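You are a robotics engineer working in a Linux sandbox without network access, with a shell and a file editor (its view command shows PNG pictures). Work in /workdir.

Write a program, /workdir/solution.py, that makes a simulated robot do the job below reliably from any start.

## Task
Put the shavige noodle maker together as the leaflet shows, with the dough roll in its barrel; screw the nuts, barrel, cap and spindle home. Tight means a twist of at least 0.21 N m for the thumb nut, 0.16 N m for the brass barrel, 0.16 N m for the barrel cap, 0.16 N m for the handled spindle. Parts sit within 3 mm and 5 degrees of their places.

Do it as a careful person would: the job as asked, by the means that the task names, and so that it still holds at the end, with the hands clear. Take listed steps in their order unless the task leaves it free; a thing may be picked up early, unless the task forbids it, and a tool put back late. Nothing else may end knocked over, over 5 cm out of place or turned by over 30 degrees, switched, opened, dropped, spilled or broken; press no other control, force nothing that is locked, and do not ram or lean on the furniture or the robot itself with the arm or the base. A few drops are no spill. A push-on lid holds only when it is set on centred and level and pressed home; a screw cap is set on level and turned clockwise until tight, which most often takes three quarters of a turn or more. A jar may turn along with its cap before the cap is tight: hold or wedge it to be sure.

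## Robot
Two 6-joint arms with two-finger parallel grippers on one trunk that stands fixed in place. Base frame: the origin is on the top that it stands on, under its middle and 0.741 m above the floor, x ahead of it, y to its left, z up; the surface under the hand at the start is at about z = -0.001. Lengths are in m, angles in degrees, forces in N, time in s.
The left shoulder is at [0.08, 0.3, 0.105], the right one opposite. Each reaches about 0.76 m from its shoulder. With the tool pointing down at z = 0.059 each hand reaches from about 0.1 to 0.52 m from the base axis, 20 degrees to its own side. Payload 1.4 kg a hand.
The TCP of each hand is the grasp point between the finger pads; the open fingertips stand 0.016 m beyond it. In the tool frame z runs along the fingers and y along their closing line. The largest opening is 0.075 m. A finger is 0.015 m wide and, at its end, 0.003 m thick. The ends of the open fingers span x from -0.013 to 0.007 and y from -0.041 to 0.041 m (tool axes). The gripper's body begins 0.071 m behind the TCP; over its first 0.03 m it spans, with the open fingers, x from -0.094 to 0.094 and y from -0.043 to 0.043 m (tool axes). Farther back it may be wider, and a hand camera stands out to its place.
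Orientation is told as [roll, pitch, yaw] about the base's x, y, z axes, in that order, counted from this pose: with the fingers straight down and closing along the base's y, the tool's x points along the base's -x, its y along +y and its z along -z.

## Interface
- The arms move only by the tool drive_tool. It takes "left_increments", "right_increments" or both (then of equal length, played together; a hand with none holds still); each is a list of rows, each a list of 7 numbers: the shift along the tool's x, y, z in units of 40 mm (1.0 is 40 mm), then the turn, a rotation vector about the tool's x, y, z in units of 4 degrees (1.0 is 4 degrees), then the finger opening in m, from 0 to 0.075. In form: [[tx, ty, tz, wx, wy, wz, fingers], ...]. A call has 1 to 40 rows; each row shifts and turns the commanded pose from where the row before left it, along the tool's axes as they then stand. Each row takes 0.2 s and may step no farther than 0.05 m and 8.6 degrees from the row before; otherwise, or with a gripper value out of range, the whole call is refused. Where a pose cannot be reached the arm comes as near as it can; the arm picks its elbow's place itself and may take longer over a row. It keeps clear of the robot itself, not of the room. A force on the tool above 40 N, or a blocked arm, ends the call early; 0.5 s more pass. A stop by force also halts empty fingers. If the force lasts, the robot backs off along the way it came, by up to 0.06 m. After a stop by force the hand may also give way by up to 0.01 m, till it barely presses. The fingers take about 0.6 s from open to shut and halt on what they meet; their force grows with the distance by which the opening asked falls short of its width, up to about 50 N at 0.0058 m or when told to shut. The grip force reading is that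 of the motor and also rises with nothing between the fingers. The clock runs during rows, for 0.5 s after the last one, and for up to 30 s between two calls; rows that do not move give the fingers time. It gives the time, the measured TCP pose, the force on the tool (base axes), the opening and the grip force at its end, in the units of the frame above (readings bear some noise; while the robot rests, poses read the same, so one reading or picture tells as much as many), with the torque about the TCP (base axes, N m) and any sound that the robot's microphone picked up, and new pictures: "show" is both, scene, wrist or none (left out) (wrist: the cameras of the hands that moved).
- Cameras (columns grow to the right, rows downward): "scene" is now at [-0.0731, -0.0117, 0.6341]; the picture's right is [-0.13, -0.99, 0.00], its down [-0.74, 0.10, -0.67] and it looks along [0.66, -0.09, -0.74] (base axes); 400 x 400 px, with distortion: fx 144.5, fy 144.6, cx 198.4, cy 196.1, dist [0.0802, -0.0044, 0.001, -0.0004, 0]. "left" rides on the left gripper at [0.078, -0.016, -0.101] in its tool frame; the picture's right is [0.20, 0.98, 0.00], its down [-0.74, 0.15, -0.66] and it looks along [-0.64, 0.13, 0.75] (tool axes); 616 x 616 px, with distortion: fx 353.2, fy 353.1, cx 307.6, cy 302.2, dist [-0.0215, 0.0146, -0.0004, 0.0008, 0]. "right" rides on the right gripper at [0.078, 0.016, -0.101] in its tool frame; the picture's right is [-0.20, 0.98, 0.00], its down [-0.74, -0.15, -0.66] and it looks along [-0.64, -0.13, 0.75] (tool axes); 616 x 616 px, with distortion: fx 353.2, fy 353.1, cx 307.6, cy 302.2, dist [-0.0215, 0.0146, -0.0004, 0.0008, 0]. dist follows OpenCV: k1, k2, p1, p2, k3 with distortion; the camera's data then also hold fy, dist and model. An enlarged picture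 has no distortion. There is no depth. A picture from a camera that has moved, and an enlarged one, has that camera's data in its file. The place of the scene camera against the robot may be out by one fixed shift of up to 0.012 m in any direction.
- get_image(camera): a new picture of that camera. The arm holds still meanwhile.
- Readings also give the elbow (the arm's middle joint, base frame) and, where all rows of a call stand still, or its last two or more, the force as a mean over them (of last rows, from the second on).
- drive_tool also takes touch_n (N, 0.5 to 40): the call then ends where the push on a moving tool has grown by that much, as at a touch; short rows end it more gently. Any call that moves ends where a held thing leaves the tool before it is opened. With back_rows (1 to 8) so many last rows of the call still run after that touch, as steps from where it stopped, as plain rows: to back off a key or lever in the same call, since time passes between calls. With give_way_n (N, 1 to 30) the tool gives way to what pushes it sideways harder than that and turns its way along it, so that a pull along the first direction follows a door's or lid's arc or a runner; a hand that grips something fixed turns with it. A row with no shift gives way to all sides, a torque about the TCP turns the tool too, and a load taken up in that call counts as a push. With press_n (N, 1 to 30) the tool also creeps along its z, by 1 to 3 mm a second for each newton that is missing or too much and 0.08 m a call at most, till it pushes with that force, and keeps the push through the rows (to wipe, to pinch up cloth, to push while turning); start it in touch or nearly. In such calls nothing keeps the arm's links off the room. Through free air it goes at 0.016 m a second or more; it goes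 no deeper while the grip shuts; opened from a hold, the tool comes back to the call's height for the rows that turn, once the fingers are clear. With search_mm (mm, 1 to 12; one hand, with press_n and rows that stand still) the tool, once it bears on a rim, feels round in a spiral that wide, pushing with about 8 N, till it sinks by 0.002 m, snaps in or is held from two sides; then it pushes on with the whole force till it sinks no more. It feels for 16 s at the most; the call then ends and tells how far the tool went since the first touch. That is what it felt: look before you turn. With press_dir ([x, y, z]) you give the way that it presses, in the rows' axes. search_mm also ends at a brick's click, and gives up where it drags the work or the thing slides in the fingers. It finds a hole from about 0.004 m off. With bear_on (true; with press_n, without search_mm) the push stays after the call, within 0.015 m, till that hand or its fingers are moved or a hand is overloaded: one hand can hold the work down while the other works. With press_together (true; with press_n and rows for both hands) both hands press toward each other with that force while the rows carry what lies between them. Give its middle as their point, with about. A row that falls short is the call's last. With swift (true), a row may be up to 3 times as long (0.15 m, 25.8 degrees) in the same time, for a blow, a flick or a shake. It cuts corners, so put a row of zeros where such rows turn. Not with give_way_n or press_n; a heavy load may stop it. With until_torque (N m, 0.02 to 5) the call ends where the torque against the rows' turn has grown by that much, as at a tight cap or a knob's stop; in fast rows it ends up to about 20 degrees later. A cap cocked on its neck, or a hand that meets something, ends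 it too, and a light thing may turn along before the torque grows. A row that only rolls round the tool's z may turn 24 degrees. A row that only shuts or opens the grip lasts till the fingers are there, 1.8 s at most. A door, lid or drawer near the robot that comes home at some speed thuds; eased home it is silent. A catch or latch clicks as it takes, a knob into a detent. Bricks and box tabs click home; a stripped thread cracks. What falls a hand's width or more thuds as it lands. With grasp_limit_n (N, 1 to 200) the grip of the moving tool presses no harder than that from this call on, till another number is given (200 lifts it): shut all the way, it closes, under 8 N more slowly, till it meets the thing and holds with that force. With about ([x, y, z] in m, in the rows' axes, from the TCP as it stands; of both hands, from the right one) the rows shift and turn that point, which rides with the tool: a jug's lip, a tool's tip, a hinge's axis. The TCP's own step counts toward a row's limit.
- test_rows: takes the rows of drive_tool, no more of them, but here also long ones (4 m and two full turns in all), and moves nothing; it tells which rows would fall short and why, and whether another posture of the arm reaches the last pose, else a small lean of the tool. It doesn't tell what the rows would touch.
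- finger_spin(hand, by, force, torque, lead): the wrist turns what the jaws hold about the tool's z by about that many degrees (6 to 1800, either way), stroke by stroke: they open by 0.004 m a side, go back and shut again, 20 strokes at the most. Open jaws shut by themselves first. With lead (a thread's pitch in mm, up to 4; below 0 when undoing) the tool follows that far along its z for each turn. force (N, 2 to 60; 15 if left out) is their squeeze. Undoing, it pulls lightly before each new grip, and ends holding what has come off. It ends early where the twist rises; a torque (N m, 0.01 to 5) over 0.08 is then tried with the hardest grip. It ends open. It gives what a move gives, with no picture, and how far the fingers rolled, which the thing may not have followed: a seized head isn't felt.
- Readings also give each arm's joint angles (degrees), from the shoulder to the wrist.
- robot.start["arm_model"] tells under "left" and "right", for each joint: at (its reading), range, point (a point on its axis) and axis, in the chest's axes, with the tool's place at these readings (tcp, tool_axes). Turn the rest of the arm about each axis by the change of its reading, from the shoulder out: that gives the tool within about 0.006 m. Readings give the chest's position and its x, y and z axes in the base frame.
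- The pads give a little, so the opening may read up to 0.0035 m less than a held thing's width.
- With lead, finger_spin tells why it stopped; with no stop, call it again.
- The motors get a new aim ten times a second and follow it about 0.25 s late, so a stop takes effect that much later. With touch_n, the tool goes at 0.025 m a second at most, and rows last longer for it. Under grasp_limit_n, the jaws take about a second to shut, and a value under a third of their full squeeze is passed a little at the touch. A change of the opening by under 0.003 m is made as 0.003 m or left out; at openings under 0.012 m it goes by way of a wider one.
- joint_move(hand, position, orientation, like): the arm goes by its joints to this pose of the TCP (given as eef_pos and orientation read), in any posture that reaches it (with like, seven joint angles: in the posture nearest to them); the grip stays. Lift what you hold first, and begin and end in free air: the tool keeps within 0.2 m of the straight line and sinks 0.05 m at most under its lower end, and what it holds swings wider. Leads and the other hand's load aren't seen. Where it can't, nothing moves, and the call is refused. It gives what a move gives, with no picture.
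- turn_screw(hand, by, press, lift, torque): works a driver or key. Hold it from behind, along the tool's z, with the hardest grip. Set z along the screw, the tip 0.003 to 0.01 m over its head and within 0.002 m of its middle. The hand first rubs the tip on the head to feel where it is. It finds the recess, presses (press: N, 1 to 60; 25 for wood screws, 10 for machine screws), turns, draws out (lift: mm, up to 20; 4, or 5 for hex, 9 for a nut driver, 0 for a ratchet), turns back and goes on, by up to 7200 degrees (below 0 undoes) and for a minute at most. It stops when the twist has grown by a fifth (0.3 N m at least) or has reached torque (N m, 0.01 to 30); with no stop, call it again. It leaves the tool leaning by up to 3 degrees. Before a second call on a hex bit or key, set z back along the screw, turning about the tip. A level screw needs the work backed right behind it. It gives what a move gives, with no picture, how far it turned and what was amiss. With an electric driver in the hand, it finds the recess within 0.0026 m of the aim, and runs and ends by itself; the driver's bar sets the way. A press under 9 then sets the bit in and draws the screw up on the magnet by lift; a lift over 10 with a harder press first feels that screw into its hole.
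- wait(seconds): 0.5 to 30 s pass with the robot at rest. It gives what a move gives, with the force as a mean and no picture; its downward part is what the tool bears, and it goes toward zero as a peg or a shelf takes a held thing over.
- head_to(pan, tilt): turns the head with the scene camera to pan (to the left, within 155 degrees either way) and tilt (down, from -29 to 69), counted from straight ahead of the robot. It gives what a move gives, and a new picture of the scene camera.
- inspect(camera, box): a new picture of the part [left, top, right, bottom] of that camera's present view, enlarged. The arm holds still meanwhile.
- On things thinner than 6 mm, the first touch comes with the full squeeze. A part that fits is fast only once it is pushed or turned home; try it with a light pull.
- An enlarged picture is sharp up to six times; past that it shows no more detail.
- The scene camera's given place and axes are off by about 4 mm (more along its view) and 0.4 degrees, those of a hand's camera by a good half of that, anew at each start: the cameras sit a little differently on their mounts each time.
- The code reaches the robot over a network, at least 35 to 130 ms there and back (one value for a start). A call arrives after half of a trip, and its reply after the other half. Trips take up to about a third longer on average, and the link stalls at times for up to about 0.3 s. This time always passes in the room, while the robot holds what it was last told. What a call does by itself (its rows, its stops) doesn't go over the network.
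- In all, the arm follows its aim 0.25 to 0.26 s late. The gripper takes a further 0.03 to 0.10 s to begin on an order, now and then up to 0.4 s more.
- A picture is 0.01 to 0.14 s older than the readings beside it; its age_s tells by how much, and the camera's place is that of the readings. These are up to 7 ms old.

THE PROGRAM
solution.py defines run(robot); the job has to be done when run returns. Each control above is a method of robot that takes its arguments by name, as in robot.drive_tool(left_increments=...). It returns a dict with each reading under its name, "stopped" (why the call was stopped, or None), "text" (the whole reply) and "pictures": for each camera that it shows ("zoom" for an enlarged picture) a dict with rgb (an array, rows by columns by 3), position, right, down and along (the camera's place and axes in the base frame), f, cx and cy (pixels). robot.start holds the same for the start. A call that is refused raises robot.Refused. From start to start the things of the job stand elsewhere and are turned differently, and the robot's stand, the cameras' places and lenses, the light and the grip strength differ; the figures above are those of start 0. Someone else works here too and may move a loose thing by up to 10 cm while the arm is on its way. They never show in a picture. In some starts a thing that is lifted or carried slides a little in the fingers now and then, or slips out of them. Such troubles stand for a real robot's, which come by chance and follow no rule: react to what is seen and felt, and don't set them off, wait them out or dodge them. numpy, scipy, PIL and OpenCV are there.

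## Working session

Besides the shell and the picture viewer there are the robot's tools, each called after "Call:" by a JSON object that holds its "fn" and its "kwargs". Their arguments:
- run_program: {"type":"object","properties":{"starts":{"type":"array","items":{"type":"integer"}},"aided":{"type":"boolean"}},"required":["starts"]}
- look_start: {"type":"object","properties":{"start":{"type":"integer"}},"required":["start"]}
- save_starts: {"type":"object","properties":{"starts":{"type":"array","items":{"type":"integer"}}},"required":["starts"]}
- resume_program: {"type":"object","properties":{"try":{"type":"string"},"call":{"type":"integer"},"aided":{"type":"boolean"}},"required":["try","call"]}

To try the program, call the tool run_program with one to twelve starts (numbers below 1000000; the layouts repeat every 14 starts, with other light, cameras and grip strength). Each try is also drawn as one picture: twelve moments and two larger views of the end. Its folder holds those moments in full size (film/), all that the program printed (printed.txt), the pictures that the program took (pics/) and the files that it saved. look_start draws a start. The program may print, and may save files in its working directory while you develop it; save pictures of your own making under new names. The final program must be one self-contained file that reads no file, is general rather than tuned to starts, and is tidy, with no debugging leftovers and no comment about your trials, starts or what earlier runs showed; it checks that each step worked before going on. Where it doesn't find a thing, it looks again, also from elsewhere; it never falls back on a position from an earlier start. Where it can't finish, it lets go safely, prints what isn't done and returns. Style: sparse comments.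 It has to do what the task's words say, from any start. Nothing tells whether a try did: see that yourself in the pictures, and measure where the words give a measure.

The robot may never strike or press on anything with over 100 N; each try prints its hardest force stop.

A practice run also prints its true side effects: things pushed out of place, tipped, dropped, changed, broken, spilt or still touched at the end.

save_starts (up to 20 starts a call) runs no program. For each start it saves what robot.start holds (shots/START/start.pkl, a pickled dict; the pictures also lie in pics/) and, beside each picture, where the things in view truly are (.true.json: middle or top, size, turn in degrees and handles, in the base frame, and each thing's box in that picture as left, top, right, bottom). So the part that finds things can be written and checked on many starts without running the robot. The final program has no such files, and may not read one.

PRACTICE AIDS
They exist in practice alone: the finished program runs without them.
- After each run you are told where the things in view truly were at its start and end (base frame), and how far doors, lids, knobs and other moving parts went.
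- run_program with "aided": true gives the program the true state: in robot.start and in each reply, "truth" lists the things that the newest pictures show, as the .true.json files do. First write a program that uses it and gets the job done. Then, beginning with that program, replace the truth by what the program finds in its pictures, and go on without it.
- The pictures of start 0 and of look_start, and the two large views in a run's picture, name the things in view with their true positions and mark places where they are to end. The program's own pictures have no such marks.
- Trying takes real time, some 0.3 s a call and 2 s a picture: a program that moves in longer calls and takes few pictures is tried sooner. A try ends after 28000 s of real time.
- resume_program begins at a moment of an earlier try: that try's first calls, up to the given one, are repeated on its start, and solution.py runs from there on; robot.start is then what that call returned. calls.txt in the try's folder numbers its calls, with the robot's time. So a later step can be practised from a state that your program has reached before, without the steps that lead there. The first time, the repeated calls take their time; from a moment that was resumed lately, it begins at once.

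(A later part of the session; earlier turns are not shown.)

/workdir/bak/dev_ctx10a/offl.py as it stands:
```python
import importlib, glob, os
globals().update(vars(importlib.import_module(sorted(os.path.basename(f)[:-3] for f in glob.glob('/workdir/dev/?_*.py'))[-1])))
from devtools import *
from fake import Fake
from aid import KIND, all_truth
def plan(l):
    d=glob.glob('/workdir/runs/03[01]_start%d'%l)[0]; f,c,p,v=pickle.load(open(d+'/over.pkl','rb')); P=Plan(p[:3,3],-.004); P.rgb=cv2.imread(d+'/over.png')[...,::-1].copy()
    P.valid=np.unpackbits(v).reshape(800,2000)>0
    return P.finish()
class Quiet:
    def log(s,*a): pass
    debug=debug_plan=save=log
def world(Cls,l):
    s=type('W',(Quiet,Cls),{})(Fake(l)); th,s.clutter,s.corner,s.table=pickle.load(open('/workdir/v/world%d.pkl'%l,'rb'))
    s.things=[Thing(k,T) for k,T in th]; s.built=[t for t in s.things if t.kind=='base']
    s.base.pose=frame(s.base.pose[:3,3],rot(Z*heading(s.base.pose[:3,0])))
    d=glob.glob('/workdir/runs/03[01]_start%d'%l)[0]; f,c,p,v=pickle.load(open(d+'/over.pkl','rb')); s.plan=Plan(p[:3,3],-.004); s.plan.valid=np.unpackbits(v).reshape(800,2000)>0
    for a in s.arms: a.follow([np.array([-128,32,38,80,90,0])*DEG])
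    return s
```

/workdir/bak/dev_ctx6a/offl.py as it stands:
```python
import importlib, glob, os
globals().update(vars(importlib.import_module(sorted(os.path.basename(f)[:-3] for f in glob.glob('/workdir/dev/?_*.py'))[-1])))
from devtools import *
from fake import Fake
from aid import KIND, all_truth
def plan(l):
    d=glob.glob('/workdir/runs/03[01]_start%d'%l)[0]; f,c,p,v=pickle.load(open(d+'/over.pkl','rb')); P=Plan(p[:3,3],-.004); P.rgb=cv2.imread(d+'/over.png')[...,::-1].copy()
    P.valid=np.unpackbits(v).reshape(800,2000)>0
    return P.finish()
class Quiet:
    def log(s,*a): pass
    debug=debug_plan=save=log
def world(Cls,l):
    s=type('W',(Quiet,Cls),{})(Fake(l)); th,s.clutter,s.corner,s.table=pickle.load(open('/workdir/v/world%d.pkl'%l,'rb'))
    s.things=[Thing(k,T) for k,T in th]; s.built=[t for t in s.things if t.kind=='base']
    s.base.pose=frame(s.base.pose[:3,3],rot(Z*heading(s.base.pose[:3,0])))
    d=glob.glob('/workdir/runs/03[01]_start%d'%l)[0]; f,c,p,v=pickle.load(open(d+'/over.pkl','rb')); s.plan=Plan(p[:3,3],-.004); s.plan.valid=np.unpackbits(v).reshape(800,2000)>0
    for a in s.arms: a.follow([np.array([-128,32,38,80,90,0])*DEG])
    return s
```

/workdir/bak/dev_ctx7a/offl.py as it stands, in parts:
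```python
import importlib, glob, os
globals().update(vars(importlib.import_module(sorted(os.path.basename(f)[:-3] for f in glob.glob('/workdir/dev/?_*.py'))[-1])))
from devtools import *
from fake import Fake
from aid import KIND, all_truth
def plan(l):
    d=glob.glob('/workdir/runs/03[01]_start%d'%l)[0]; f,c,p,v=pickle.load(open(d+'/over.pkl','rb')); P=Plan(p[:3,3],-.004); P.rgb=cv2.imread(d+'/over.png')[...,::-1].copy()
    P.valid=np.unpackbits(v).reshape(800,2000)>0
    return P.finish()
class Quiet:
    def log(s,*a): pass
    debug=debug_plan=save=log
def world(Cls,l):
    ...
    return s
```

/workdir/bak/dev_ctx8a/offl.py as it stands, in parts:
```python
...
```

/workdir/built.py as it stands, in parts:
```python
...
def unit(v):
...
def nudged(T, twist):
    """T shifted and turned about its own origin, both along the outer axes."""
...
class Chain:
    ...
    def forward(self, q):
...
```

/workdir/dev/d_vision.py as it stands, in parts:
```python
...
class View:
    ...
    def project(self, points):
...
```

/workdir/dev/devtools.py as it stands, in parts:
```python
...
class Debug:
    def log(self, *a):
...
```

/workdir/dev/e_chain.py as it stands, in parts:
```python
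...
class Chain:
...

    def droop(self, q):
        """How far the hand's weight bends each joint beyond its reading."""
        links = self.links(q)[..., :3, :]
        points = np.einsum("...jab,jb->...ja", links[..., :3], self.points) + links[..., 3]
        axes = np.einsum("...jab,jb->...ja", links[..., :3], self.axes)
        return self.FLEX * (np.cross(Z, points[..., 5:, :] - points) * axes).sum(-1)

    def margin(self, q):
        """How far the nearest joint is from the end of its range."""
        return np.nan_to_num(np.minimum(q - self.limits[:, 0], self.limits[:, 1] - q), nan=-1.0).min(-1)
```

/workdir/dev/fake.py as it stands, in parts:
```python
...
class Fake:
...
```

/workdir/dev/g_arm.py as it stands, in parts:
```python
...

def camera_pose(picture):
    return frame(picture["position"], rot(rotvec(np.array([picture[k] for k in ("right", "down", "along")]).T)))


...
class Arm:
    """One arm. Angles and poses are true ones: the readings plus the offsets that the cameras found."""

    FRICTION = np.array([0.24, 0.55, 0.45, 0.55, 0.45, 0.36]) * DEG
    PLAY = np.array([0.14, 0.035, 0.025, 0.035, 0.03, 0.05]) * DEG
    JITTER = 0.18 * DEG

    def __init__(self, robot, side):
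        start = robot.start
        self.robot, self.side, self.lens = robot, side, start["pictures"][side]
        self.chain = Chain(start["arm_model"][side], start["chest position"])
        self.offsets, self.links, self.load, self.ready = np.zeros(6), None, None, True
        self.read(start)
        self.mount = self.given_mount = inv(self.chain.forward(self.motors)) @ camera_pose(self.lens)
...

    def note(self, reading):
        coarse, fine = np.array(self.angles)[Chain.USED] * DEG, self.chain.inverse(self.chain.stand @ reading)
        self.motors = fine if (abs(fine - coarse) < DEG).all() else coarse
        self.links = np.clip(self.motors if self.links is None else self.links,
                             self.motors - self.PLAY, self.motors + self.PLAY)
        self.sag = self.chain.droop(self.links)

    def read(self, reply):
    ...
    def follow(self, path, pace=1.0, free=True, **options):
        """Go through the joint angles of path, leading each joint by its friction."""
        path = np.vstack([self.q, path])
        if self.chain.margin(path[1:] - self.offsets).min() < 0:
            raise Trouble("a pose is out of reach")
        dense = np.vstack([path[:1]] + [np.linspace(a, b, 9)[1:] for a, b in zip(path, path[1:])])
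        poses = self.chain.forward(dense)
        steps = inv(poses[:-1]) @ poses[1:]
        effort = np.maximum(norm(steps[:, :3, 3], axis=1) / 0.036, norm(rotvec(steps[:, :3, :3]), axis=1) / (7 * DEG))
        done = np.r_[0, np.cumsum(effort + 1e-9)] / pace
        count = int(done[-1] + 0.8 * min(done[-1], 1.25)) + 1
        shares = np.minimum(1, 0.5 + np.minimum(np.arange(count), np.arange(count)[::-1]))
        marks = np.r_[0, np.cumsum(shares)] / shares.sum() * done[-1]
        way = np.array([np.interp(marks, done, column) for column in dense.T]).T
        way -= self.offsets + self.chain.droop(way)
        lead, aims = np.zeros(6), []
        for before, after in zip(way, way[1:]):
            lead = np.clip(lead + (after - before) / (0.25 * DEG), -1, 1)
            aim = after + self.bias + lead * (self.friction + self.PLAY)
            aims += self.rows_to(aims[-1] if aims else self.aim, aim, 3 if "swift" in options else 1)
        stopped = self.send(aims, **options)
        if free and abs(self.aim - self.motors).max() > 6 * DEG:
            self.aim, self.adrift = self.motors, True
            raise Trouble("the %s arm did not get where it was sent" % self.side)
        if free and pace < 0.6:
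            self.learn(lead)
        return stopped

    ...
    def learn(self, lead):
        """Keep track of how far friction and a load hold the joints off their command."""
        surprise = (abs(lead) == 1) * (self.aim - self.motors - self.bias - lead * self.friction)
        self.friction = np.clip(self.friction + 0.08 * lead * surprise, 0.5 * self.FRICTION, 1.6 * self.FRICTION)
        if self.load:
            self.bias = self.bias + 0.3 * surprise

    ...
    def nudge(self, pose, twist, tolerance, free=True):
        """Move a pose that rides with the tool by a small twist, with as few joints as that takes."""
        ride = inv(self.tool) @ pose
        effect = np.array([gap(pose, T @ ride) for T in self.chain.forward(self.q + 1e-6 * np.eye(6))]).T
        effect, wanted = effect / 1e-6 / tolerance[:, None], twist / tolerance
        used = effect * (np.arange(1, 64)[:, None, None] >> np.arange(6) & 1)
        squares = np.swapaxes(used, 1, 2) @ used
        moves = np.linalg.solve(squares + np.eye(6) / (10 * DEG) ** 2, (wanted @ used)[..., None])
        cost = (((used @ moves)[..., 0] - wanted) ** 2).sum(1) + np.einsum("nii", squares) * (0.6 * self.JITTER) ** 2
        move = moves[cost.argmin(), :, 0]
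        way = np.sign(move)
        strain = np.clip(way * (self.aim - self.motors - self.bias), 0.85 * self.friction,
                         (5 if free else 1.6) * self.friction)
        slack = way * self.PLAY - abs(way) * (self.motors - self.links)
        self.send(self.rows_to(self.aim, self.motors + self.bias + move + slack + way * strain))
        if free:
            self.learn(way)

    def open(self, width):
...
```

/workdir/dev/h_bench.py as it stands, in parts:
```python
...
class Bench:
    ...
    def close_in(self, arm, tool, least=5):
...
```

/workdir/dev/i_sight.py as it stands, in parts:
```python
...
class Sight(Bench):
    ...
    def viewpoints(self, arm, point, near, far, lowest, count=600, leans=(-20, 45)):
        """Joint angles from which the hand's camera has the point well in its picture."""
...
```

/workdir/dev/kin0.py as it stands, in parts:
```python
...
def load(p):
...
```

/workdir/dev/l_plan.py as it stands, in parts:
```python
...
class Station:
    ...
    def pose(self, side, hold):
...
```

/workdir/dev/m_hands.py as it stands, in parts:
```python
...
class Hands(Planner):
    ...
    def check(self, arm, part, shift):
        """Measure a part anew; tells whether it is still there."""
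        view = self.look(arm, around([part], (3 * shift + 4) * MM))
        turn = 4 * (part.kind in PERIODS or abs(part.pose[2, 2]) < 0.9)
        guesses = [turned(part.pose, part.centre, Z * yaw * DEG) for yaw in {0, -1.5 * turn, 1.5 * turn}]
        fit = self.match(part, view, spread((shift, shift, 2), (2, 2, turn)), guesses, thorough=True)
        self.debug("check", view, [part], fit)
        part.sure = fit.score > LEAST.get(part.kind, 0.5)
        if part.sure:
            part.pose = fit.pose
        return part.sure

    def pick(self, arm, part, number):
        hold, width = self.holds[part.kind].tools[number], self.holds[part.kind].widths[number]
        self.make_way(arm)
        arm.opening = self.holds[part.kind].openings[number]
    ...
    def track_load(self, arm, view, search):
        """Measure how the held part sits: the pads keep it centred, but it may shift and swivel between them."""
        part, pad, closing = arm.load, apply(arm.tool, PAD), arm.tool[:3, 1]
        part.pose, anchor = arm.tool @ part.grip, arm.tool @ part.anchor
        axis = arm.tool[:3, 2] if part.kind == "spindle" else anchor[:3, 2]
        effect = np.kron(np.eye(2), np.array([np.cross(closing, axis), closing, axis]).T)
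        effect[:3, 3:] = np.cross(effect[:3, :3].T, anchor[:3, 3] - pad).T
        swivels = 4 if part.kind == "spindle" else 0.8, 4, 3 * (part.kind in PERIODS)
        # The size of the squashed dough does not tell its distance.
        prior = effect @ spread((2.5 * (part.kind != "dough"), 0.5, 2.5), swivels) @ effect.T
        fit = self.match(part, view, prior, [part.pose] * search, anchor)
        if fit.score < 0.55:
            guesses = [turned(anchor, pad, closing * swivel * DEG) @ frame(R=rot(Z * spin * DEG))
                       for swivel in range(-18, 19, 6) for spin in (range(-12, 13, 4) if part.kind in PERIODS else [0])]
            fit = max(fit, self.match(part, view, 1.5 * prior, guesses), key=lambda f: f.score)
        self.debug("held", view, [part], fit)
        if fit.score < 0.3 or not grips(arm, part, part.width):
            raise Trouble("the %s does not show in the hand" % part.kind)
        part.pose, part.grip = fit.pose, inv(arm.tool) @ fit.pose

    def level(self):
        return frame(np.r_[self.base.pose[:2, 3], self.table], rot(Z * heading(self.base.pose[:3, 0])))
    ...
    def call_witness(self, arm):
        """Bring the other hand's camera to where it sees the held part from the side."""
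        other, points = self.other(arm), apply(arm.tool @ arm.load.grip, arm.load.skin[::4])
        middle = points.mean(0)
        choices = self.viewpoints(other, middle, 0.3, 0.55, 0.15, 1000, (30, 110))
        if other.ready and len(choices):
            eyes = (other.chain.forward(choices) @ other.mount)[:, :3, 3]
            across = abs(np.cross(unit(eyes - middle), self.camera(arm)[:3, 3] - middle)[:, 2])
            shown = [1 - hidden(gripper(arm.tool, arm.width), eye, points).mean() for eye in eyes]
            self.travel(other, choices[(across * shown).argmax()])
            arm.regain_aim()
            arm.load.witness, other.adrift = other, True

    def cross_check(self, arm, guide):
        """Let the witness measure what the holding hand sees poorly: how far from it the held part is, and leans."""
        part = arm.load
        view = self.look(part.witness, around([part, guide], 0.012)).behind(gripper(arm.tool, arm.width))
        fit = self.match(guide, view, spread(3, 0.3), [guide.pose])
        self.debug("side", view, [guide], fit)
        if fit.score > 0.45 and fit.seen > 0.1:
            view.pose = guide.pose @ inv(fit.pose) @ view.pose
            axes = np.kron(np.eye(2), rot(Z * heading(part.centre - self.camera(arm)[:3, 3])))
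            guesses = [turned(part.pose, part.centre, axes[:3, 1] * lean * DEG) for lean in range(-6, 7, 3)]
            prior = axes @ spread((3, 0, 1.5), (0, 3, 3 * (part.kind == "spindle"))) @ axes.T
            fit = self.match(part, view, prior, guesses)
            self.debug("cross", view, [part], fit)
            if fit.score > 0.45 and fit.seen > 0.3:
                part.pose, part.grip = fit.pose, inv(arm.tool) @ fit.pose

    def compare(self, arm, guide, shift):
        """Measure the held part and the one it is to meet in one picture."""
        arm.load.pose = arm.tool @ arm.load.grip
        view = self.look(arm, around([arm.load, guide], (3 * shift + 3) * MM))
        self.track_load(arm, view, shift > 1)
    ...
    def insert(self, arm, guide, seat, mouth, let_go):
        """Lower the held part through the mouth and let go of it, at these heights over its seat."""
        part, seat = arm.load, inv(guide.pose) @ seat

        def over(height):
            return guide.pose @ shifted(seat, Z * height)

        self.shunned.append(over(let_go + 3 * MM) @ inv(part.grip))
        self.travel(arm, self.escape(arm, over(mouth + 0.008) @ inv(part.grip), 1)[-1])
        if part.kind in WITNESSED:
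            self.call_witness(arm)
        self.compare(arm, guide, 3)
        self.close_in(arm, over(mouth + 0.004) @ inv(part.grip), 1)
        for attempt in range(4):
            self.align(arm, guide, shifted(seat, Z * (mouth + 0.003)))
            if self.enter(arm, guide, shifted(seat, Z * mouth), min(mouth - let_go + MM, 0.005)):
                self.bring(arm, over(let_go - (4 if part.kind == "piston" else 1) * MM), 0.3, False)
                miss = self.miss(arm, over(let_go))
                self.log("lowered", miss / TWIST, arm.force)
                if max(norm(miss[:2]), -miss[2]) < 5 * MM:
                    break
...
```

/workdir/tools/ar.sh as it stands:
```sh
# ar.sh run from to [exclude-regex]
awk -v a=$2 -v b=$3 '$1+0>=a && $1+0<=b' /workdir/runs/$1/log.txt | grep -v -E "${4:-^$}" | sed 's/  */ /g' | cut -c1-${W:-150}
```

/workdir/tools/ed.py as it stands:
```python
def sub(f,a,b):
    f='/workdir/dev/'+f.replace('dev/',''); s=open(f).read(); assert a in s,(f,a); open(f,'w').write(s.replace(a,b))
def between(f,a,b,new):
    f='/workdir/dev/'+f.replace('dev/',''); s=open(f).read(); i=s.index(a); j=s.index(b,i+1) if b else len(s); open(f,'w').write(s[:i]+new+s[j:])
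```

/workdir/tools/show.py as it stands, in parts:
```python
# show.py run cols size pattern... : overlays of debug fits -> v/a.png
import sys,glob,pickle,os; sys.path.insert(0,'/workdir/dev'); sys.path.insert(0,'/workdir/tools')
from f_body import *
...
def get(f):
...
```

View /workdir/v/a.png

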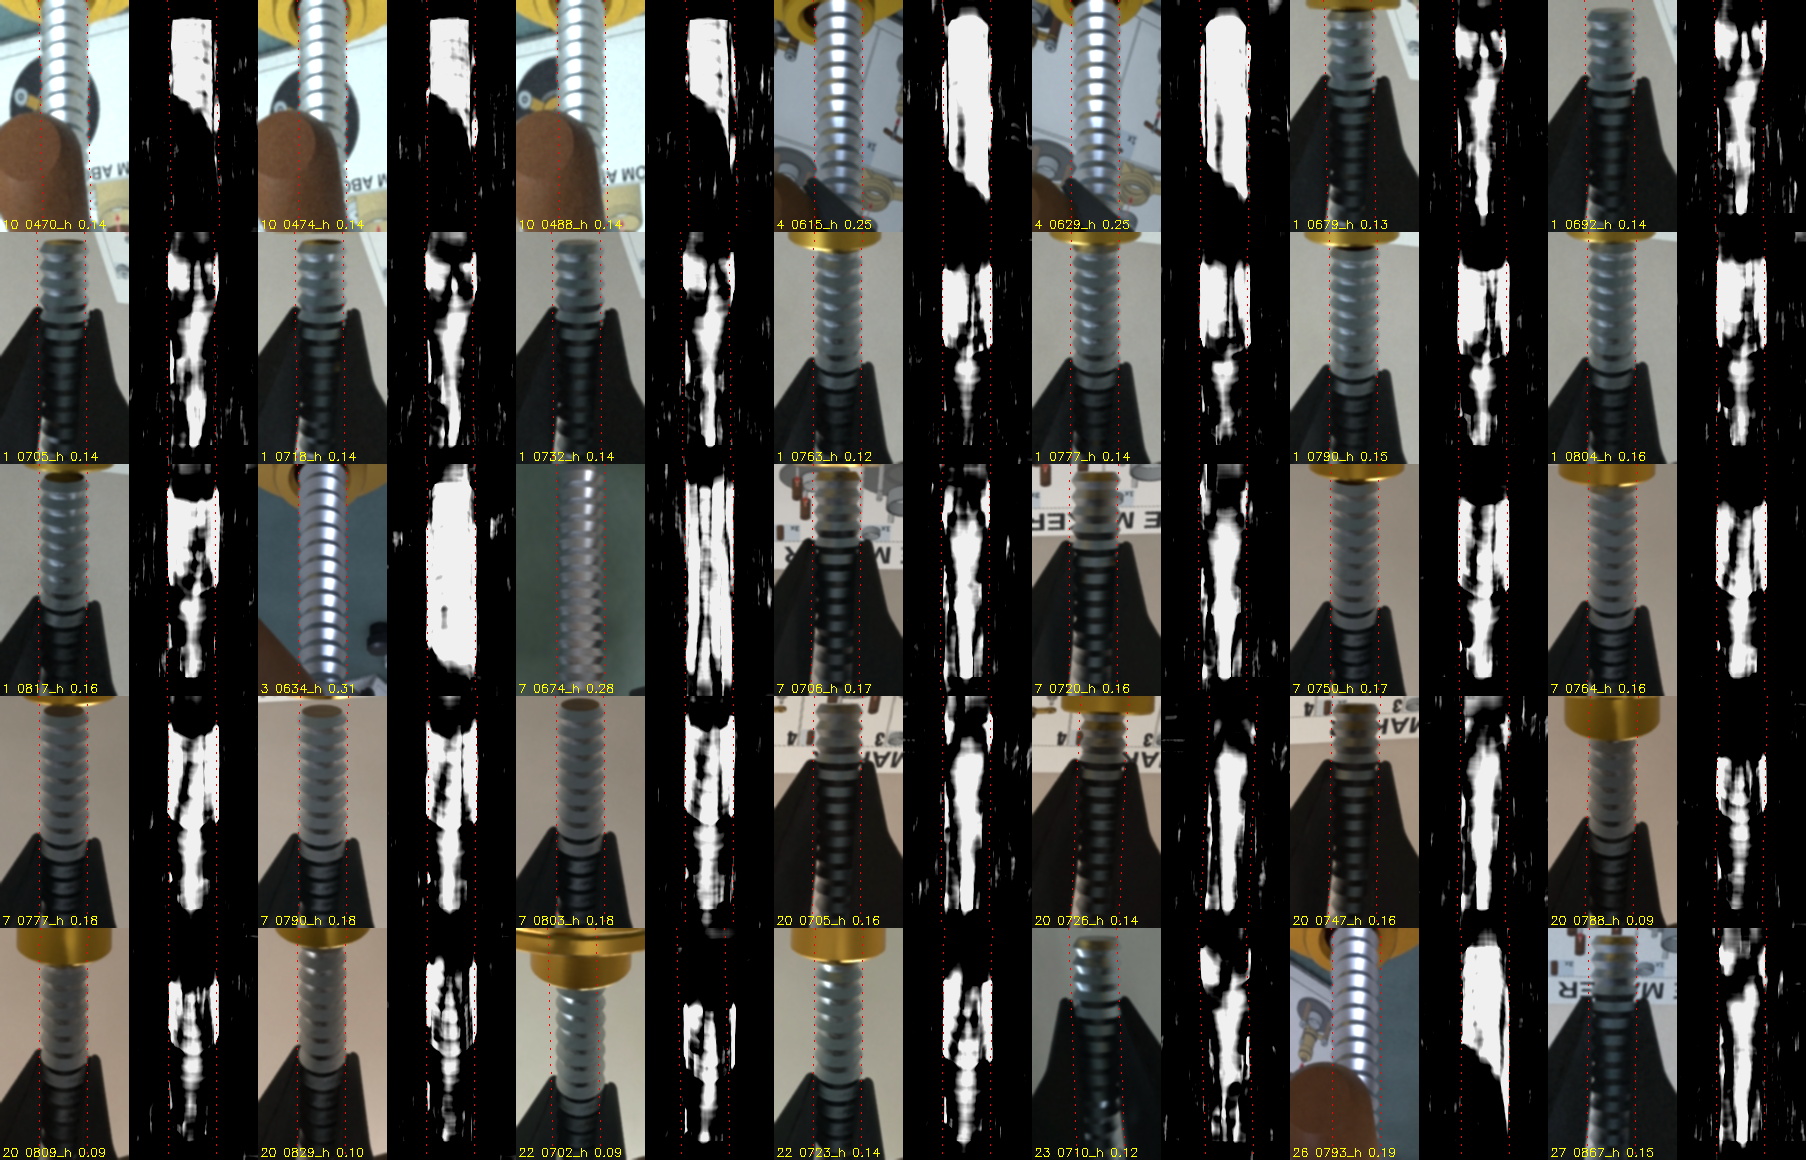

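```bash
cd /workdir && cat /tmp/dry.txt; cat > /tmp/e4.py <<'E'
import sys; sys.path.insert(0,'/workdir/tools')
from ed import *
s=open('/workdir/dev/d_vision.py').read()
s+='''

def trace_thread(pose, view, way):
    """The spindle's pose, shifted and leant along way so that its shank lies on the stripes of the thread."""
    axis = pose[:3, 2]
    side = unit(np.cross(axis, pose[:3, 3] - view.pose[:3, 3]))
    points = pose[:3, 3] + np.moveaxis(np.mgrid[0:224, -64:65], 0, -1) @ (axis, side) * MM / 4
    strip = cv2.remap(np.sqrt(np.float32(view.rgb) + 8), np.float32(view.project(points)), None, cv2.INTER_LINEAR)
    strip = np.pad(cv2.GaussianBlur(strip, (0, 0), 1), ((8, 8), (0, 0), (0, 0)), "edge")
    # Only stripes differ more over half a pitch than over a whole one.
    half, whole = (cv2.blur(norm(step, axis=2), (1, 24))
                   for step in (strip[12:-4] - strip[4:-12], strip[16:] - strip[:-16]))
    band = cv2.blur(cv2.blur(np.clip((half - whole) / (half + whole + 1e-3) - 0.1, 0, 0.4), (49, 1)), (7, 1))
    (tip, top), rows = np.mgrid[-36:37, -36:37].reshape(2, -1), np.arange(2, 224, 4)
    score = band[rows, np.int32(64.5 + tip[:, None] + np.outer(top - tip, rows / 224))].mean(1)
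    best = (score * (1 - 2e-5 * tip ** 2 - 1.5e-4 * top ** 2)).argmax()
    if score[best] < 0.05 or abs(way @ side) < 0.4:
        return pose
    return nudged(pose, np.r_[way * tip[best], np.cross(axis, way) * (top - tip)[best] / 0.056] * MM / 4 / (way @ side))
'''
open('/workdir/dev/d_vision.py','w').write(s)
sub('m_hands.py','''        part.pose, part.grip = fit.pose, inv(arm.tool) @ fit.pose

    def level''','''        part.pose = fit.pose
        if part.kind == "spindle":
            part.pose = trace_thread(fit.pose, view, unit(np.cross(fit.pose[:3, 2], part.centre - view.pose[:3, 3])))
        part.grip = inv(arm.tool) @ part.pose

    def level''')
sub('m_hands.py','''            if fit.score > 0.45 and fit.seen > 0.3:
                part.pose, part.grip = fit.pose, inv(arm.tool) @ fit.pose
''','''            if fit.score > 0.45 and fit.seen > 0.3:
                part.pose = fit.pose
            if part.kind == "spindle":
                part.pose = trace_thread(part.pose, view, axes[:3, 0])
            part.grip = inv(arm.tool) @ part.pose
            self.log("grip", gap(part.anchor, part.grip) / TWIST)
''')
sub('m_hands.py','over(mouth + 0.008) @ inv(part.grip), 1)[-1]','over(mouth + 0.01) @ inv(part.grip), 1)[-1]')
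sub('m_hands.py','self.close_in(arm, over(mouth + 0.004)','self.close_in(arm, over(mouth + 0.007)')
sub('g_arm.py','''        if free and abs(self.aim - self.motors).max() > 6 * DEG:''','''        lag = gap(self.chain.forward(self.motors), self.chain.forward(self.aim))
        if free and (norm(lag[:3]) > 0.035 or norm(lag[3:]) > 7 * DEG):''')
E
python /tmp/e4.py; cat > /tmp/s2.py <<'E'
import sys; sys.path.insert(0,'/workdir/tools')
from show import *
for run in ('042_start20','042_start22','042_start26','042_start27'):
  for f in sorted(glob.glob('/workdir/runs/%s/dbg/*cross_spindle.pkl'%run)):
    n=int(os.path.basename(f)[:4]); dh,vh,_=get(f.replace('%04d_cross'%n,'%04d_held'%(n-1))); d,v,_=get(f)
    tool=dh['screens'][2]; T=d['fit']; ray=unit((T[:3,3]-vh.pose[:3,3])*(1,1,0))
    U1=trace_thread(T,vh,unit(np.cross(T[:3,2],T[:3,3]-vh.pose[:3,3]))); U2=trace_thread(U1,v,ray)
    g=lambda T:np.r_[(inv(tool)@T)[:3,3]/MM,(inv(tool)@T)[:3,2]/DEG].round(1)
    print(run[-2:],n,g(T),g(U2))
E
python /tmp/s2.py
```

```text
20 706 [ 20.8  -0.3  17.9 -53.5  -0.2 -20.6] [ 19.8  -0.3  20.  -53.   -0.8 -21.8]
20 709 [ 21.7  -1.3  14.3 -54.6   0.3 -17.4] [ 19.5  -0.4  19.7 -52.8  -0.8 -22.1]
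20 712 [ 20.5   0.7  20.  -52.8  -1.  -22.3] [ 20.5  -0.8  20.3 -52.9  -0.3 -21.9]
20 715 [ 20.2  -0.2  19.6 -52.8  -0.4 -22.3] [ 20.1  -0.2  19.9 -53.   -1.  -21.7]
20 718 [ 20.9  -1.6  16.1 -54.1   0.5 -18.8] [ 19.3  -0.2  19.8 -52.7  -1.  -22.4]
20 721 [ 21.5  -0.8  15.4 -54.    0.1 -19.1] [ 19.9  -0.2  19.5 -52.9  -1.  -21.9]
20 724 [ 19.7  -0.7  19.4 -52.8   0.2 -22.2] [ 19.6  -0.5  19.9 -52.9  -0.4 -22. ]
20 727 [ 21.   -1.7  15.4 -54.3   0.5 -18.2] [ 19.2  -0.4  19.8 -52.7  -0.8 -22.5]
20 730 [ 19.6  -0.6  19.6 -52.6  -0.  -22.6] [ 19.5  -0.4  20.1 -52.7  -0.6 -22.4]
20 733 [ 20.1  -1.8  17.3 -53.5   0.8 -20.5] [ 19.2   0.1  19.7 -52.7  -1.5 -22.4]
20 736 [ 19.8  -0.7  19.5 -52.8   0.  -22.3] [ 19.7  -0.   19.8 -53.   -1.6 -21.8]
20 739 [ 21.3  -1.5  15.2 -54.4   0.3 -18.1] [ 19.5  -0.1  19.6 -52.7  -1.  -22.4]
20 742 [ 19.6  -0.8  19.5 -52.6   0.1 -22.7] [ 19.5  -0.1  19.8 -52.8  -1.3 -22.1]
20 745 [ 21.4  -1.3  15.3 -54.3   0.1 -18.1] [ 19.6  -0.   19.7 -52.8  -1.3 -22.2]
20 748 [ 19.7  -0.7  19.5 -52.8   0.1 -22.3] [ 19.6  -0.   19.9 -53.   -1.5 -21.8]
20 773 [ 38.4  -0.2   9.  -57.3  -0.1   1.8] [ 38.4  -0.6  10.  -57.3   0.4   1.9]
20 777 [ 37.9   0.8   5.1 -57.   -1.2   5.7] [ 37.9   0.   10.1 -57.3  -0.7   1.2]
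20 780 [ 38.8  -0.2   9.2 -57.2  -0.4   3. ] [ 38.7   0.1   7.  -57.   -1.1   5.7]
20 783 [ 38.1   0.8   5.  -57.   -1.3   6. ] [ 38.2   0.2   9.  -57.2  -1.1   2.9]
20 786 [ 38.7  -0.2   9.8 -57.2  -0.4   2.7] [ 38.5   0.2   7.3 -57.   -1.1   5.4]
20 789 [ 38.3   0.9   5.8 -57.   -1.5   5.5] [ 38.4   0.4   9.  -57.2  -1.4   3.2]
20 792 [ 38.8  -0.1   9.9 -57.2  -0.6   2.5] [ 38.6   0.3   7.6 -57.   -1.3   5.3]
20 795 [ 37.8   1.    5.6 -57.1  -1.6   5. ] [ 37.9   0.5   9.4 -57.2  -1.4   2. ]
20 798 [ 38.8  -0.2  11.4 -57.3  -0.3   0.3] [ 38.7  -0.1  10.6 -57.3  -0.8   1.5]
20 801 [ 38.7   0.1   9.4 -57.3  -0.6   2. ] [ 38.7  -0.   10.4 -57.3  -0.8   1.2]
20 804 [ 38.6   0.1   9.6 -57.3  -0.6   2. ] [ 38.6  -0.   10.3 -57.3  -0.8   1.7]
20 807 [ 38.5  -0.2  10.7 -57.3  -0.3   0.9] [ 38.5  -0.1  10.2 -57.3  -0.7   1.9]
20 810 [ 38.2   0.5   5.1 -56.9  -0.9   6.3] [ 38.2  -0.1   8.8 -57.2  -0.8   3.5]
20 813 [ 38.2  -0.7   7.1 -57.    0.2   5.8] [ 38.2  -0.3   6.1 -56.8  -0.2   7.2]
20 816 [ 38.9  -0.5   8.1 -57.1   0.    4.5] [ 38.9  -0.2   6.1 -56.9  -0.6   7. ]
20 819 [ 37.8  -0.2   5.6 -56.9  -0.3   6.9] [ 37.9  -0.3   6.3 -56.9  -0.5   6.9]
20 821 [ 38.3  -0.4   7.  -57.   -0.1   5.8] [ 38.3  -0.4   6.7 -57.   -0.4   6. ]
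20 824 [ 38.5  -0.5   7.7 -57.1   0.    5.1] [ 38.4  -0.    6.3 -56.9  -1.    6.7]
20 827 [ 38.1   0.1   4.4 -56.7  -0.5   7.9] [ 38.3  -0.2   6.1 -56.8  -0.6   7.1]
20 830 [ 38.4  -0.2   5.8 -56.9  -0.3   6.6] [ 38.4  -0.2   6.1 -56.9  -0.6   7.1]
20 833 [ 38.4  -0.2   5.7 -56.9  -0.3   6.9] [ 38.4  -0.2   5.9 -56.8  -0.7   7.6]
20 836 [ 38.5  -0.5   7.4 -57.    0.1   5.3] [ 38.3  -0.    6.  -56.8  -1.    7.2]
20 839 [ 38.4  -0.5   7.  -57.    0.1   5.8] [ 38.3  -0.3   5.8 -56.8  -0.5   7.7]
20 842 [ 38.3  -0.3   6.1 -56.9  -0.1   6.5] [ 38.3  -0.3   5.9 -56.8  -0.5   7.4]
20 845 [ 38.8  -0.7   7.6 -57.1   0.2   5.1] [ 38.6  -0.4   5.9 -56.8  -0.4   7.3]
22 700 [ 42.3  -0.2   5.1 -56.6  -0.1   8.7] [ 42.4   0.    5.4 -56.6  -0.6   8.6]
22 703 [ 42.4   0.3   6.2 -56.8  -0.6   7.7] [ 42.5   0.6   7.2 -56.9  -2.    6.6]
22 706 [ 42.8  -0.2  12.2 -57.3   0.    1.3] [ 42.8   0.2  11.5 -57.2  -0.6   2.2]
22 709 [ 42.8  -0.4  15.2 -57.3   0.   -1.5] [ 42.8   0.2  13.  -57.3  -0.8   0.7]
22 712 [ 42.2  -0.4  15.8 -57.3   0.1  -2.2] [ 42.2   0.   14.6 -57.3  -0.6  -1. ]
22 715 [ 42.4  -0.3  15.2 -57.3  -0.   -1.6] [ 42.4  -0.2  14.4 -57.3  -0.3  -1.2]
22 718 [ 42.7  -0.3  14.9 -57.3   0.   -1.3] [ 42.8   0.1  14.4 -57.3  -0.6  -0.9]
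22 721 [ 42.3  -0.2  14.1 -57.3   0.1  -0.7] [ 42.3  -0.2  14.1 -57.3  -0.2  -0.5]
22 724 [ 42.2  -0.   14.8 -57.3  -0.3  -1. ] [ 42.1   0.1  15.6 -57.3  -0.8  -0.9]
26 791 [ 40.1  -0.5  61.8 -35.    0.3 -45.4] [ 39.8  -0.1  62.  -34.8   0.6 -45.5]
26 794 [ 40.3  -0.5  61.8 -35.    0.3 -45.3] [ 39.8  -0.1  62.1 -34.9   0.6 -45.5]
26 797 [ 40.3  -0.5  61.7 -35.1   0.5 -45.3] [ 40.1  -0.1  61.9 -35.1   0.7 -45.3]
26 800 [ 39.9  -0.5  62.  -34.9   0.3 -45.5] [ 39.9   0.   62.  -34.9   0.5 -45.4]
26 803 [ 37.5  -1.   63.8 -32.8   0.8 -47. ] [ 37.7  -0.5  63.7 -32.8   1.  -47. ]
27 861 [ 21.    0.3  21.4 -52.4  -0.5 -23.1] [ 20.8  -0.   21.9 -52.7  -1.1 -22.4]
27 865 [ 20.9  -0.1  21.3 -52.5  -0.1 -23. ] [ 20.6  -0.7  21.7 -52.7  -0.1 -22.5]
27 868 [ 20.6  -0.8  21.3 -52.5   0.4 -23. ] [ 20.5  -0.6  21.6 -52.6  -0.2 -22.6]
27 871 [ 20.8  -0.3  21.5 -52.4  -0.1 -23.1] [ 20.8  -0.8  21.7 -52.7   0.1 -22.6]
27 874 [ 20.8   0.1  21.6 -52.4  -0.2 -23.1] [ 20.8  -0.9  21.7 -52.6   0.3 -22.6]
27 877 [ 21.5  -0.4  19.2 -53.1  -0.1 -21.5] [ 20.   -0.9  22.6 -52.    0.  -24.1]
```

```bash
cd /workdir && sh tools/ar.sh 042_start23 476 500 'arrived|target' | cut -c1-140 | head -30; python tools/show.py 042_start23 4 480 0467_check 0469_check 0471_check 047[6-9]_held 2>&1 | tail -3
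```

```text
479 948s held barrel score 0.71 seen 1.00 [ 1.15 0.33 -0.07 0.05 0.02 -0. ]
485 954s held barrel score 0.65 seen 0.82 [ 2.05 1.4 0.22 1.89 -2.94 0.01]
485 954s align [ 2.62 2.62 10.86 -0.95 1.51 -0. ]
487 955s held barrel score 0.66 seen 0.85 [-0.77 -0.42 -0.18 -0.39 0.69 -0.02]
487 955s align [ 3.78 3.4 9.59 2.08 -2.16 0. ]
489 956s held barrel score 0.64 seen 0.94 [-0.2 -0.01 -0.08 0.06 0.2 -0.01]
489 956s align [ 4.19 3.16 8.11 1.82 -2.26 0. ]
491 957s held barrel score 0.64 seen 0.94 [ 0.05 -0.04 0.01 -0.04 -0.02 0.01]
491 957s align [ 4.3 3.66 5.56 1.62 -1.75 0. ]
493 958s held barrel score 0.64 seen 0.94 [ 0.06 0.02 0.02 0.01 0.01 -0. ]
493 958s align [ 1.8 0.58 4.44 1.44 -1.08 0. ]
495 959s held barrel score 0.65 seen 1.00 [ 0.22 0.2 -0.16 0.52 -0.67 -0.01]
495 959s align [ 1.93 -0.38 2.35 -0.04 -0.33 -0. ]
497 960s held barrel score 0.65 seen 1.00 [-0.05 0. 0.06 -0.28 0.26 -0. ]
497 960s align [-1.1 -0.17 -1.39 0.33 0.63 0.01]
499 962s held barrel score 0.65 seen 0.94 [-0.11 -0.04 0.18 -0.01 0.5 -0.01]
499 962s align [ 1.5 1.72 4.01 0.83 -1. 0. ]
```

View /workdir/v/a.png

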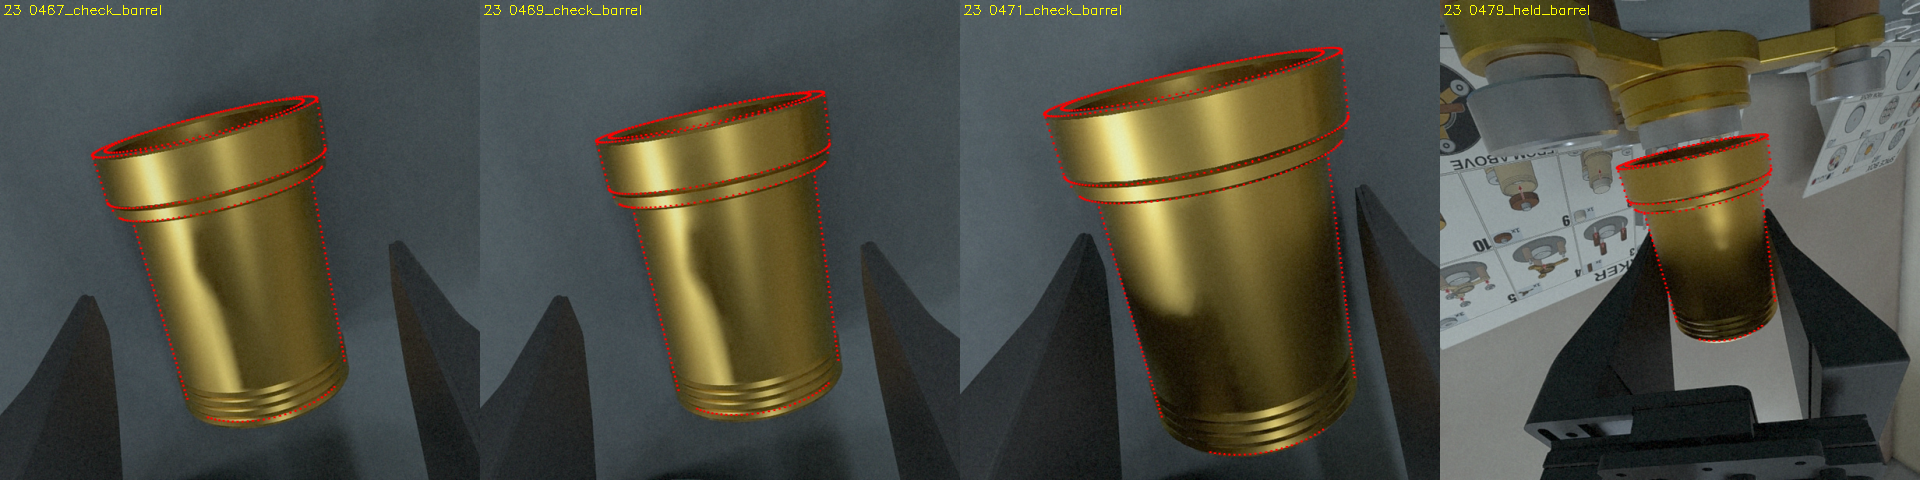

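```bash
cd /workdir && cat /tmp/dry.txt; cat > tools/sagfit.py <<'E'
import sys,re; sys.path.insert(0,'/workdir/dev')
from offl import *
f=Fake(0); D={}
for run in sorted(glob.glob('/workdir/runs/04[25-9]_*')+glob.glob('/workdir/runs/038_*')):
    if not os.path.exists(run+'/log.txt'): continue
    kind=None; spans=[]
    for l in open(run+'/log.txt'):
        w=l.split()
        if len(w)>3 and w[2]=='STEP': kind=w[4]
        if len(w)>3 and w[2]=='shut': spans.append([kind,int(w[0]),int(w[0])])
        if len(w)>3 and w[2]=='align' and spans and len(spans[-1])==3: spans[-1][2]=int(w[0])
        if len(w)>3 and w[2]=='enter' and spans: spans[-1].append(0)
    L=open(run+'/calls.log').read().split('\n')
    for a,b in zip(L,L[1:]):
        if b.startswith('    lag') and 'drive_tool' in a:
            n=int(a.split()[0]); side='left' if 'left_inc' in a else 'right'
            v=[np.array(x.split(),float) for x in re.findall(r'\[([^\]]*)\]',b)]
            for s in spans:
                if s[1]<n<=s[2]:
                    ch=f.ch[side]; q=v[2]*DEG; J=np.array([(T[2,3]-ch.forward(q)[2,3])/1e-6 for T in ch.forward(q+1e-6*np.eye(6))])
                    D.setdefault(s[0],[]).append((run[-11:],J,v[0]))
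if __name__=='__main__':
  for k,R in D.items():
    J=np.array([r[1] for r in R]); G=np.array([r[2] for r in R]); print(k,len(R),(J*G).sum(0)/((J*J).sum(0)+1e-9),'mean lag',G.mean(0),'lever',J.mean(0))
  c=np.array([0,1,1,8,8,0])
  for k,R in D.items():
    out=[]
    for run in sorted({r[0] for r in R}):
        J=np.array([r[1] for r in R if r[0]==run])*c; G=np.array([r[2] for r in R if r[0]==run]); out.append((J*G).sum()/(J*J).sum())
    print(k,np.array(out))
E
python tools/sagfit.py
```

```text
cup 61 [ -0.04  -0.5    0.4    2.85   4.2  -34.98] mean lag [-0.03  0.11 -0.1  -0.04 -0.06  0.01] lever [-0.   -0.3  -0.22  0.02 -0.02 -0.  ]
leg 177 [-0.22  0.6   0.31  2.23  1.31 -1.61] mean lag [-0.02 -0.23 -0.11 -0.   -0.08 -0.08] lever [ 0.   -0.33 -0.29 -0.04 -0.    0.  ]
collar 91 [ 0.04  2.97  3.64 13.16  3.39 -0.12] mean lag [-0.01 -1.18 -1.   -0.33  0.02 -0.07] lever [ 0.   -0.39 -0.27 -0.02 -0.    0.  ]
nut 146 [  0.17   0.78   0.81   3.29   6.39 -12.92] mean lag [-0.04 -0.27 -0.21  0.03 -0.01 -0.03] lever [ 0.   -0.32 -0.26 -0.01  0.    0.  ]
sieve 39 [  0.12   0.87   0.33   6.86   6.1  -25.73] mean lag [ 0.08 -0.26 -0.1  -0.05 -0.04  0.01] lever [ 0.   -0.28 -0.24  0.01 -0.    0.  ]
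barrel 98 [-0.03  2.31  1.75 16.69 19.8   5.13] mean lag [ 0.02 -0.7  -0.71 -2.38  0.    0.04] lever [ 0.   -0.3  -0.38 -0.15 -0.01  0.  ]
dough 33 [  0.     1.09   0.04   4.47   0.42 -70.44] mean lag [ 0.1  -0.32 -0.03 -0.16 -0.03  0.05] lever [-0.   -0.32 -0.3  -0.05 -0.    0.  ]
piston 40 [-0.02  0.65  0.49  1.53  4.44  2.34] mean lag [ 0.01 -0.21 -0.15 -0.04 -0.07 -0.13] lever [-0.   -0.31 -0.3  -0.06 -0.01  0.  ]
cap 54 [ -0.03   1.86   1.81  12.67  14.26 -88.67] mean lag [-0.   -0.63 -0.55 -0.81 -0.05 -0.12] lever [-0.   -0.33 -0.31 -0.06 -0.    0.  ]
spindle 124 [ -0.18   1.18   0.62   6.76   3.98 -28.44] mean lag [-0.   -0.39 -0.28 -1.    0.07 -0.07] lever [ 0.   -0.32 -0.4  -0.16  0.01  0.  ]
cup [ 0.91 -0.21  0.32 -0.82 -0.86  0.    0.09  0.3   0.5  -0.56  0.36  0.27]
leg [0.54 0.65 0.23 0.52 0.27 0.49 0.56 0.55 0.45 0.26 0.21 0.58]
collar [3.43 3.36 3.54 2.51 2.53 3.48 3.14 2.3  3.55 1.54 2.93]
nut [0.86 0.73 0.74 0.75 1.03 0.92 0.86 0.62 0.82 0.45 0.6 ]
sieve [ 0.81 -0.19 -0.01  1.46  1.45  0.73  0.64  1.01]
barrel [2.51 1.83 3.13 1.82 2.38 2.04 2.4  2.09]
dough [0.57 0.81 0.51 0.42 0.63 0.6  0.45 0.71]
piston [-0.02  0.35  0.61  0.52  0.71  0.38  0.43  0.45]
cap [1.69 1.9  1.95 1.6  1.52 1.68 1.43 2.09]
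spindle [0.95 0.86 0.78 0.9  0.63 0.75 0.51 0.85]
```

```bash
cd /workdir && cat > /tmp/e5.py <<'E'
import sys; sys.path.insert(0,'/workdir/tools')
from ed import *
between('e_chain.py','    def droop(self, q):','    def margin','''    def levers(self, q, point):
        """How far a point of the hand sinks as each joint turns."""
        links = self.links(q)[..., :3, :]
        points = np.einsum("...jab,jb->...ja", links[..., :3], np.vstack([self.points[:5], point])) + links[..., 3]
        axes = np.einsum("...jab,jb->...ja", links[..., :3], self.axes)
        return (np.cross(Z, points[..., 5:, :] - points) * axes).sum(-1)

    def droop(self, q):
        """How far the hand's weight bends each joint beyond its reading."""
        return self.FLEX * self.levers(q, self.points[5])

''')
sub('g_arm.py','''    JITTER =''','''    SOFTNESS = np.array([0.72, 0.72, 0.72, 5.2, 5.2, 5.2]) * DEG
    JITTER =''')
sub('g_arm.py','''    def note(self''','''    def bearing(self, q):
        """How far the command has to lie off the motors to carry the load."""
        weight = WEIGHTS.get(self.load.kind, 0.4) if self.load else 0
        return self.bias - weight * self.SOFTNESS * self.chain.levers(q, self.chain.home[:3, 3])

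    def note(self''')
sub('g_arm.py','''

def camera_pose''','''
WEIGHTS = {"collar": 4.3, "barrel": 3.1, "cap": 2.4, "spindle": 1.2, "nut": 0.9}


def camera_pose''')
sub('g_arm.py','''        for before, after in zip(way, way[1:]):''','''        for before, after, bearing in zip(way, way[1:], self.bearing(way[1:])):''')
sub('g_arm.py','aim = after + self.bias + lead','aim = after + bearing + lead')
sub('g_arm.py','(self.aim - self.motors - self.bias - lead * self.friction)','(self.aim - self.motors - self.bearing(self.q) - lead * self.friction)')
sub('g_arm.py','self.bias = self.bias + 0.3 * surprise','self.bias = self.bias + 0.2 * surprise')
sub('g_arm.py','''        way = np.sign(move)
        strain = np.clip(way * (self.aim - self.motors - self.bias), 0.85 * self.friction,
                         (5 if free else 1.6) * self.friction)''','''        way, still = np.sign(move), self.motors + self.bearing(self.q)
        strain = np.clip(way * (self.aim - still), 0.85 * self.friction, (5 if free else 1.6) * self.friction)''')
sub('g_arm.py','self.motors + self.bias + move + slack','still + move + slack')
sub('m_hands.py','''        if part.sure:
            part.pose = fit.pose
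        return part.sure

    def pick''','''        if part.sure:
            change, axis = gap(part.pose, fit.pose), part.pose[:3, 2] * (part.kind not in PERIODS)
            part.pose = nudged(part.pose, change - np.r_[0, 0, 0, axis] * (change[3:] @ axis))
        return part.sure

    def pick''')
E
python /tmp/e5.py; head -8 dev/g_arm.py; grep -n "bias" dev/?_*.py; sleep 120; cat /tmp/dry.txt; cat /tmp/p0.txt /tmp/p1.txt; ps aux | grep dry | head -3
```

```text
from f_body import *

WEIGHTS = {"collar": 4.3, "barrel": 3.1, "cap": 2.4, "spindle": 1.2, "nut": 0.9}


def camera_pose(picture):
    return frame(picture["position"], rot(rotvec(np.array([picture[k] for k in ("right", "down", "along")]).T)))

dev/g_arm.py:31:        self.friction, self.bias = self.FRICTION, np.zeros(6)
dev/g_arm.py:47:        return self.bias - weight * self.SOFTNESS * self.chain.levers(q, self.chain.home[:3, 3])
dev/g_arm.py:135:            self.bias = self.bias + 0.2 * surprise
dev/g_arm.py:166:        part, self.load, self.bias = self.load, None, np.zeros(6)
agent    10230  0.0  0.0   7696  3276 ?        S    08:02   0:00 timeout 1200 tools/par.sh tools/dry.py
agent    10235  0.0  0.1   5260  4176 ?        S    08:02   0:00 /bin/bash tools/par.sh tools/dry.py
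```

```bash
cd /workdir && while pgrep -f tools/dry.py >/dev/null; do sleep 5; done; cat /tmp/dry.txt
```

```text
0 barr R l-45 | spin* R l120 | spin L l67 | [ 30.  -1.  89.  32. -52.] wit az112 el17 d0.35 cpu 54s sim 866s calls 468
1 barr R l-45 | cap R l45 | spin* R l-127 | spin R l67 | [ 25. -41.  39.  39.  54.] wit az71 el-0 d0.31 cpu 47s sim 759s calls 454
2 barr R l-67 | spin R l75 | [ 35. -40.  60.   9. -46.] wit az102 el15 d0.31 cpu 46s sim 742s calls 448
3 barr L l-45 | spin R l37 | [ 40. -12.  98.  98.   6.] wit az98 el-5 d0.33 cpu 44s sim 843s calls 461
4 barr R l67 | pist R l52 | [ 30. -40.  60.  60.  26.] wit az93 el-3 d0.38 cpu 42s sim 749s calls 446
5 barr* R l97 | barr R l59 | spin* R l-14 | spin R l75 | [ 30. -50.  30.  30.  58.] wit az86 el-0 d0.31 cpu 65s sim 783s calls 467
6 barr R l75 | spin* R l44 | spin R l67 | [  35. -104.   -4.  -44.  -35.] wit az89 el7 d0.32 cpu 56s sim 852s calls 467
7 spin* R l135 | spin L l67 | [ 35.  -5.  95.  36. -54.] wit az98 el3 d0.32 cpu 53s sim 887s calls 494
8 leg R l45 | barr R l82 | spin R l97 | [ 40. -98.  -8. -54. -41.] wit az91 el7 d0.32 cpu 51s sim 865s calls 464
9 barr R l75 | spin* R l135 | spin L l67 | [ 35. -16.  94.  29. -60.] NO WITNESS cpu 59s sim 856s calls 466
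10 spin R l37 | [ 25. -47.  33.  33.  16.] wit az99 el4 d0.30 cpu 32s sim 727s calls 445
11 barr R l82 | spin* R l-112 | spin R l67 | [ 25. -27.  53.  53.  56.] wit az90 el2 d0.32 cpu 55s sim 757s calls 455
12 barr R l-52 | spin R l37 | [ 35. -19.  81.  81.   9.] wit az93 el-1 d0.39 cpu 38s sim 764s calls 451
13 barr R l75 | spin* R l112 | spin R l67 | [  40. -104.    6.  -52.  -53.] wit az82 el13 d0.32 cpu 51s sim 832s calls 487
```

```bash
cd /workdir && python - <<'E'
import sys; sys.path.insert(0,'/workdir/tools')
from ed import *
sub('m_hands.py','self.viewpoints(other, middle, 0.3, 0.55, 0.15, 1000, (30, 110))','self.viewpoints(other, middle, 0.25, 0.55, 0.15, 2000, (-10, 110))')
E
export OMP_NUM_THREADS=1; (python tools/dry.py 9 & python tools/dry.py 0; wait)
```

```text
Traceback (most recent call last):
  File "/workdir/tools/dry.py", line 22, in <module>
    for st in STEPS: s.step(*st)
                     ~~~~~~^^^^^
  File "/workdir/dev/o_job.py", line 103, in step
    self.insert(arm, guide, self.base.pose @ self.place, mouth, let_go)
    ~~~~~~~~~~~^^^^^^^^^^^^^^^^^^^^^^^^^^^^^^^^^^^^^^^^^^^^^^^^^^^^^^^^
  File "/workdir/dev/m_hands.py", line 200, in insert
    self.align(arm, guide, shifted(seat, Z * (mouth + 0.003)))
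    ~~~~~~~~~~^^^^^^^^^^^^^^^^^^^^^^^^^^^^^^^^^^^^^^^^^^^^^^^^
  File "/workdir/dev/m_hands.py", line 171, in align
    raise Trouble("the %s will not line up" % arm.load.kind)
a_geom.Trouble: the collar will not line up

0  NO WITNESS cpu 9s sim 114s calls 69
Traceback (most recent call last):
  File "/workdir/tools/dry.py", line 22, in <module>
    for st in STEPS: s.step(*st)
                     ~~~~~~^^^^^
  File "/workdir/dev/o_job.py", line 103, in step
    self.insert(arm, guide, self.base.pose @ self.place, mouth, let_go)
    ~~~~~~~~~~~^^^^^^^^^^^^^^^^^^^^^^^^^^^^^^^^^^^^^^^^^^^^^^^^^^^^^^^^
  File "/workdir/dev/m_hands.py", line 200, in insert
    self.align(arm, guide, shifted(seat, Z * (mouth + 0.003)))
    ~~~~~~~~~~^^^^^^^^^^^^^^^^^^^^^^^^^^^^^^^^^^^^^^^^^^^^^^^^
  File "/workdir/dev/m_hands.py", line 171, in align
    raise Trouble("the %s will not line up" % arm.load.kind)
a_geom.Trouble: the collar will not line up

9  NO WITNESS cpu 9s sim 150s calls 76
```

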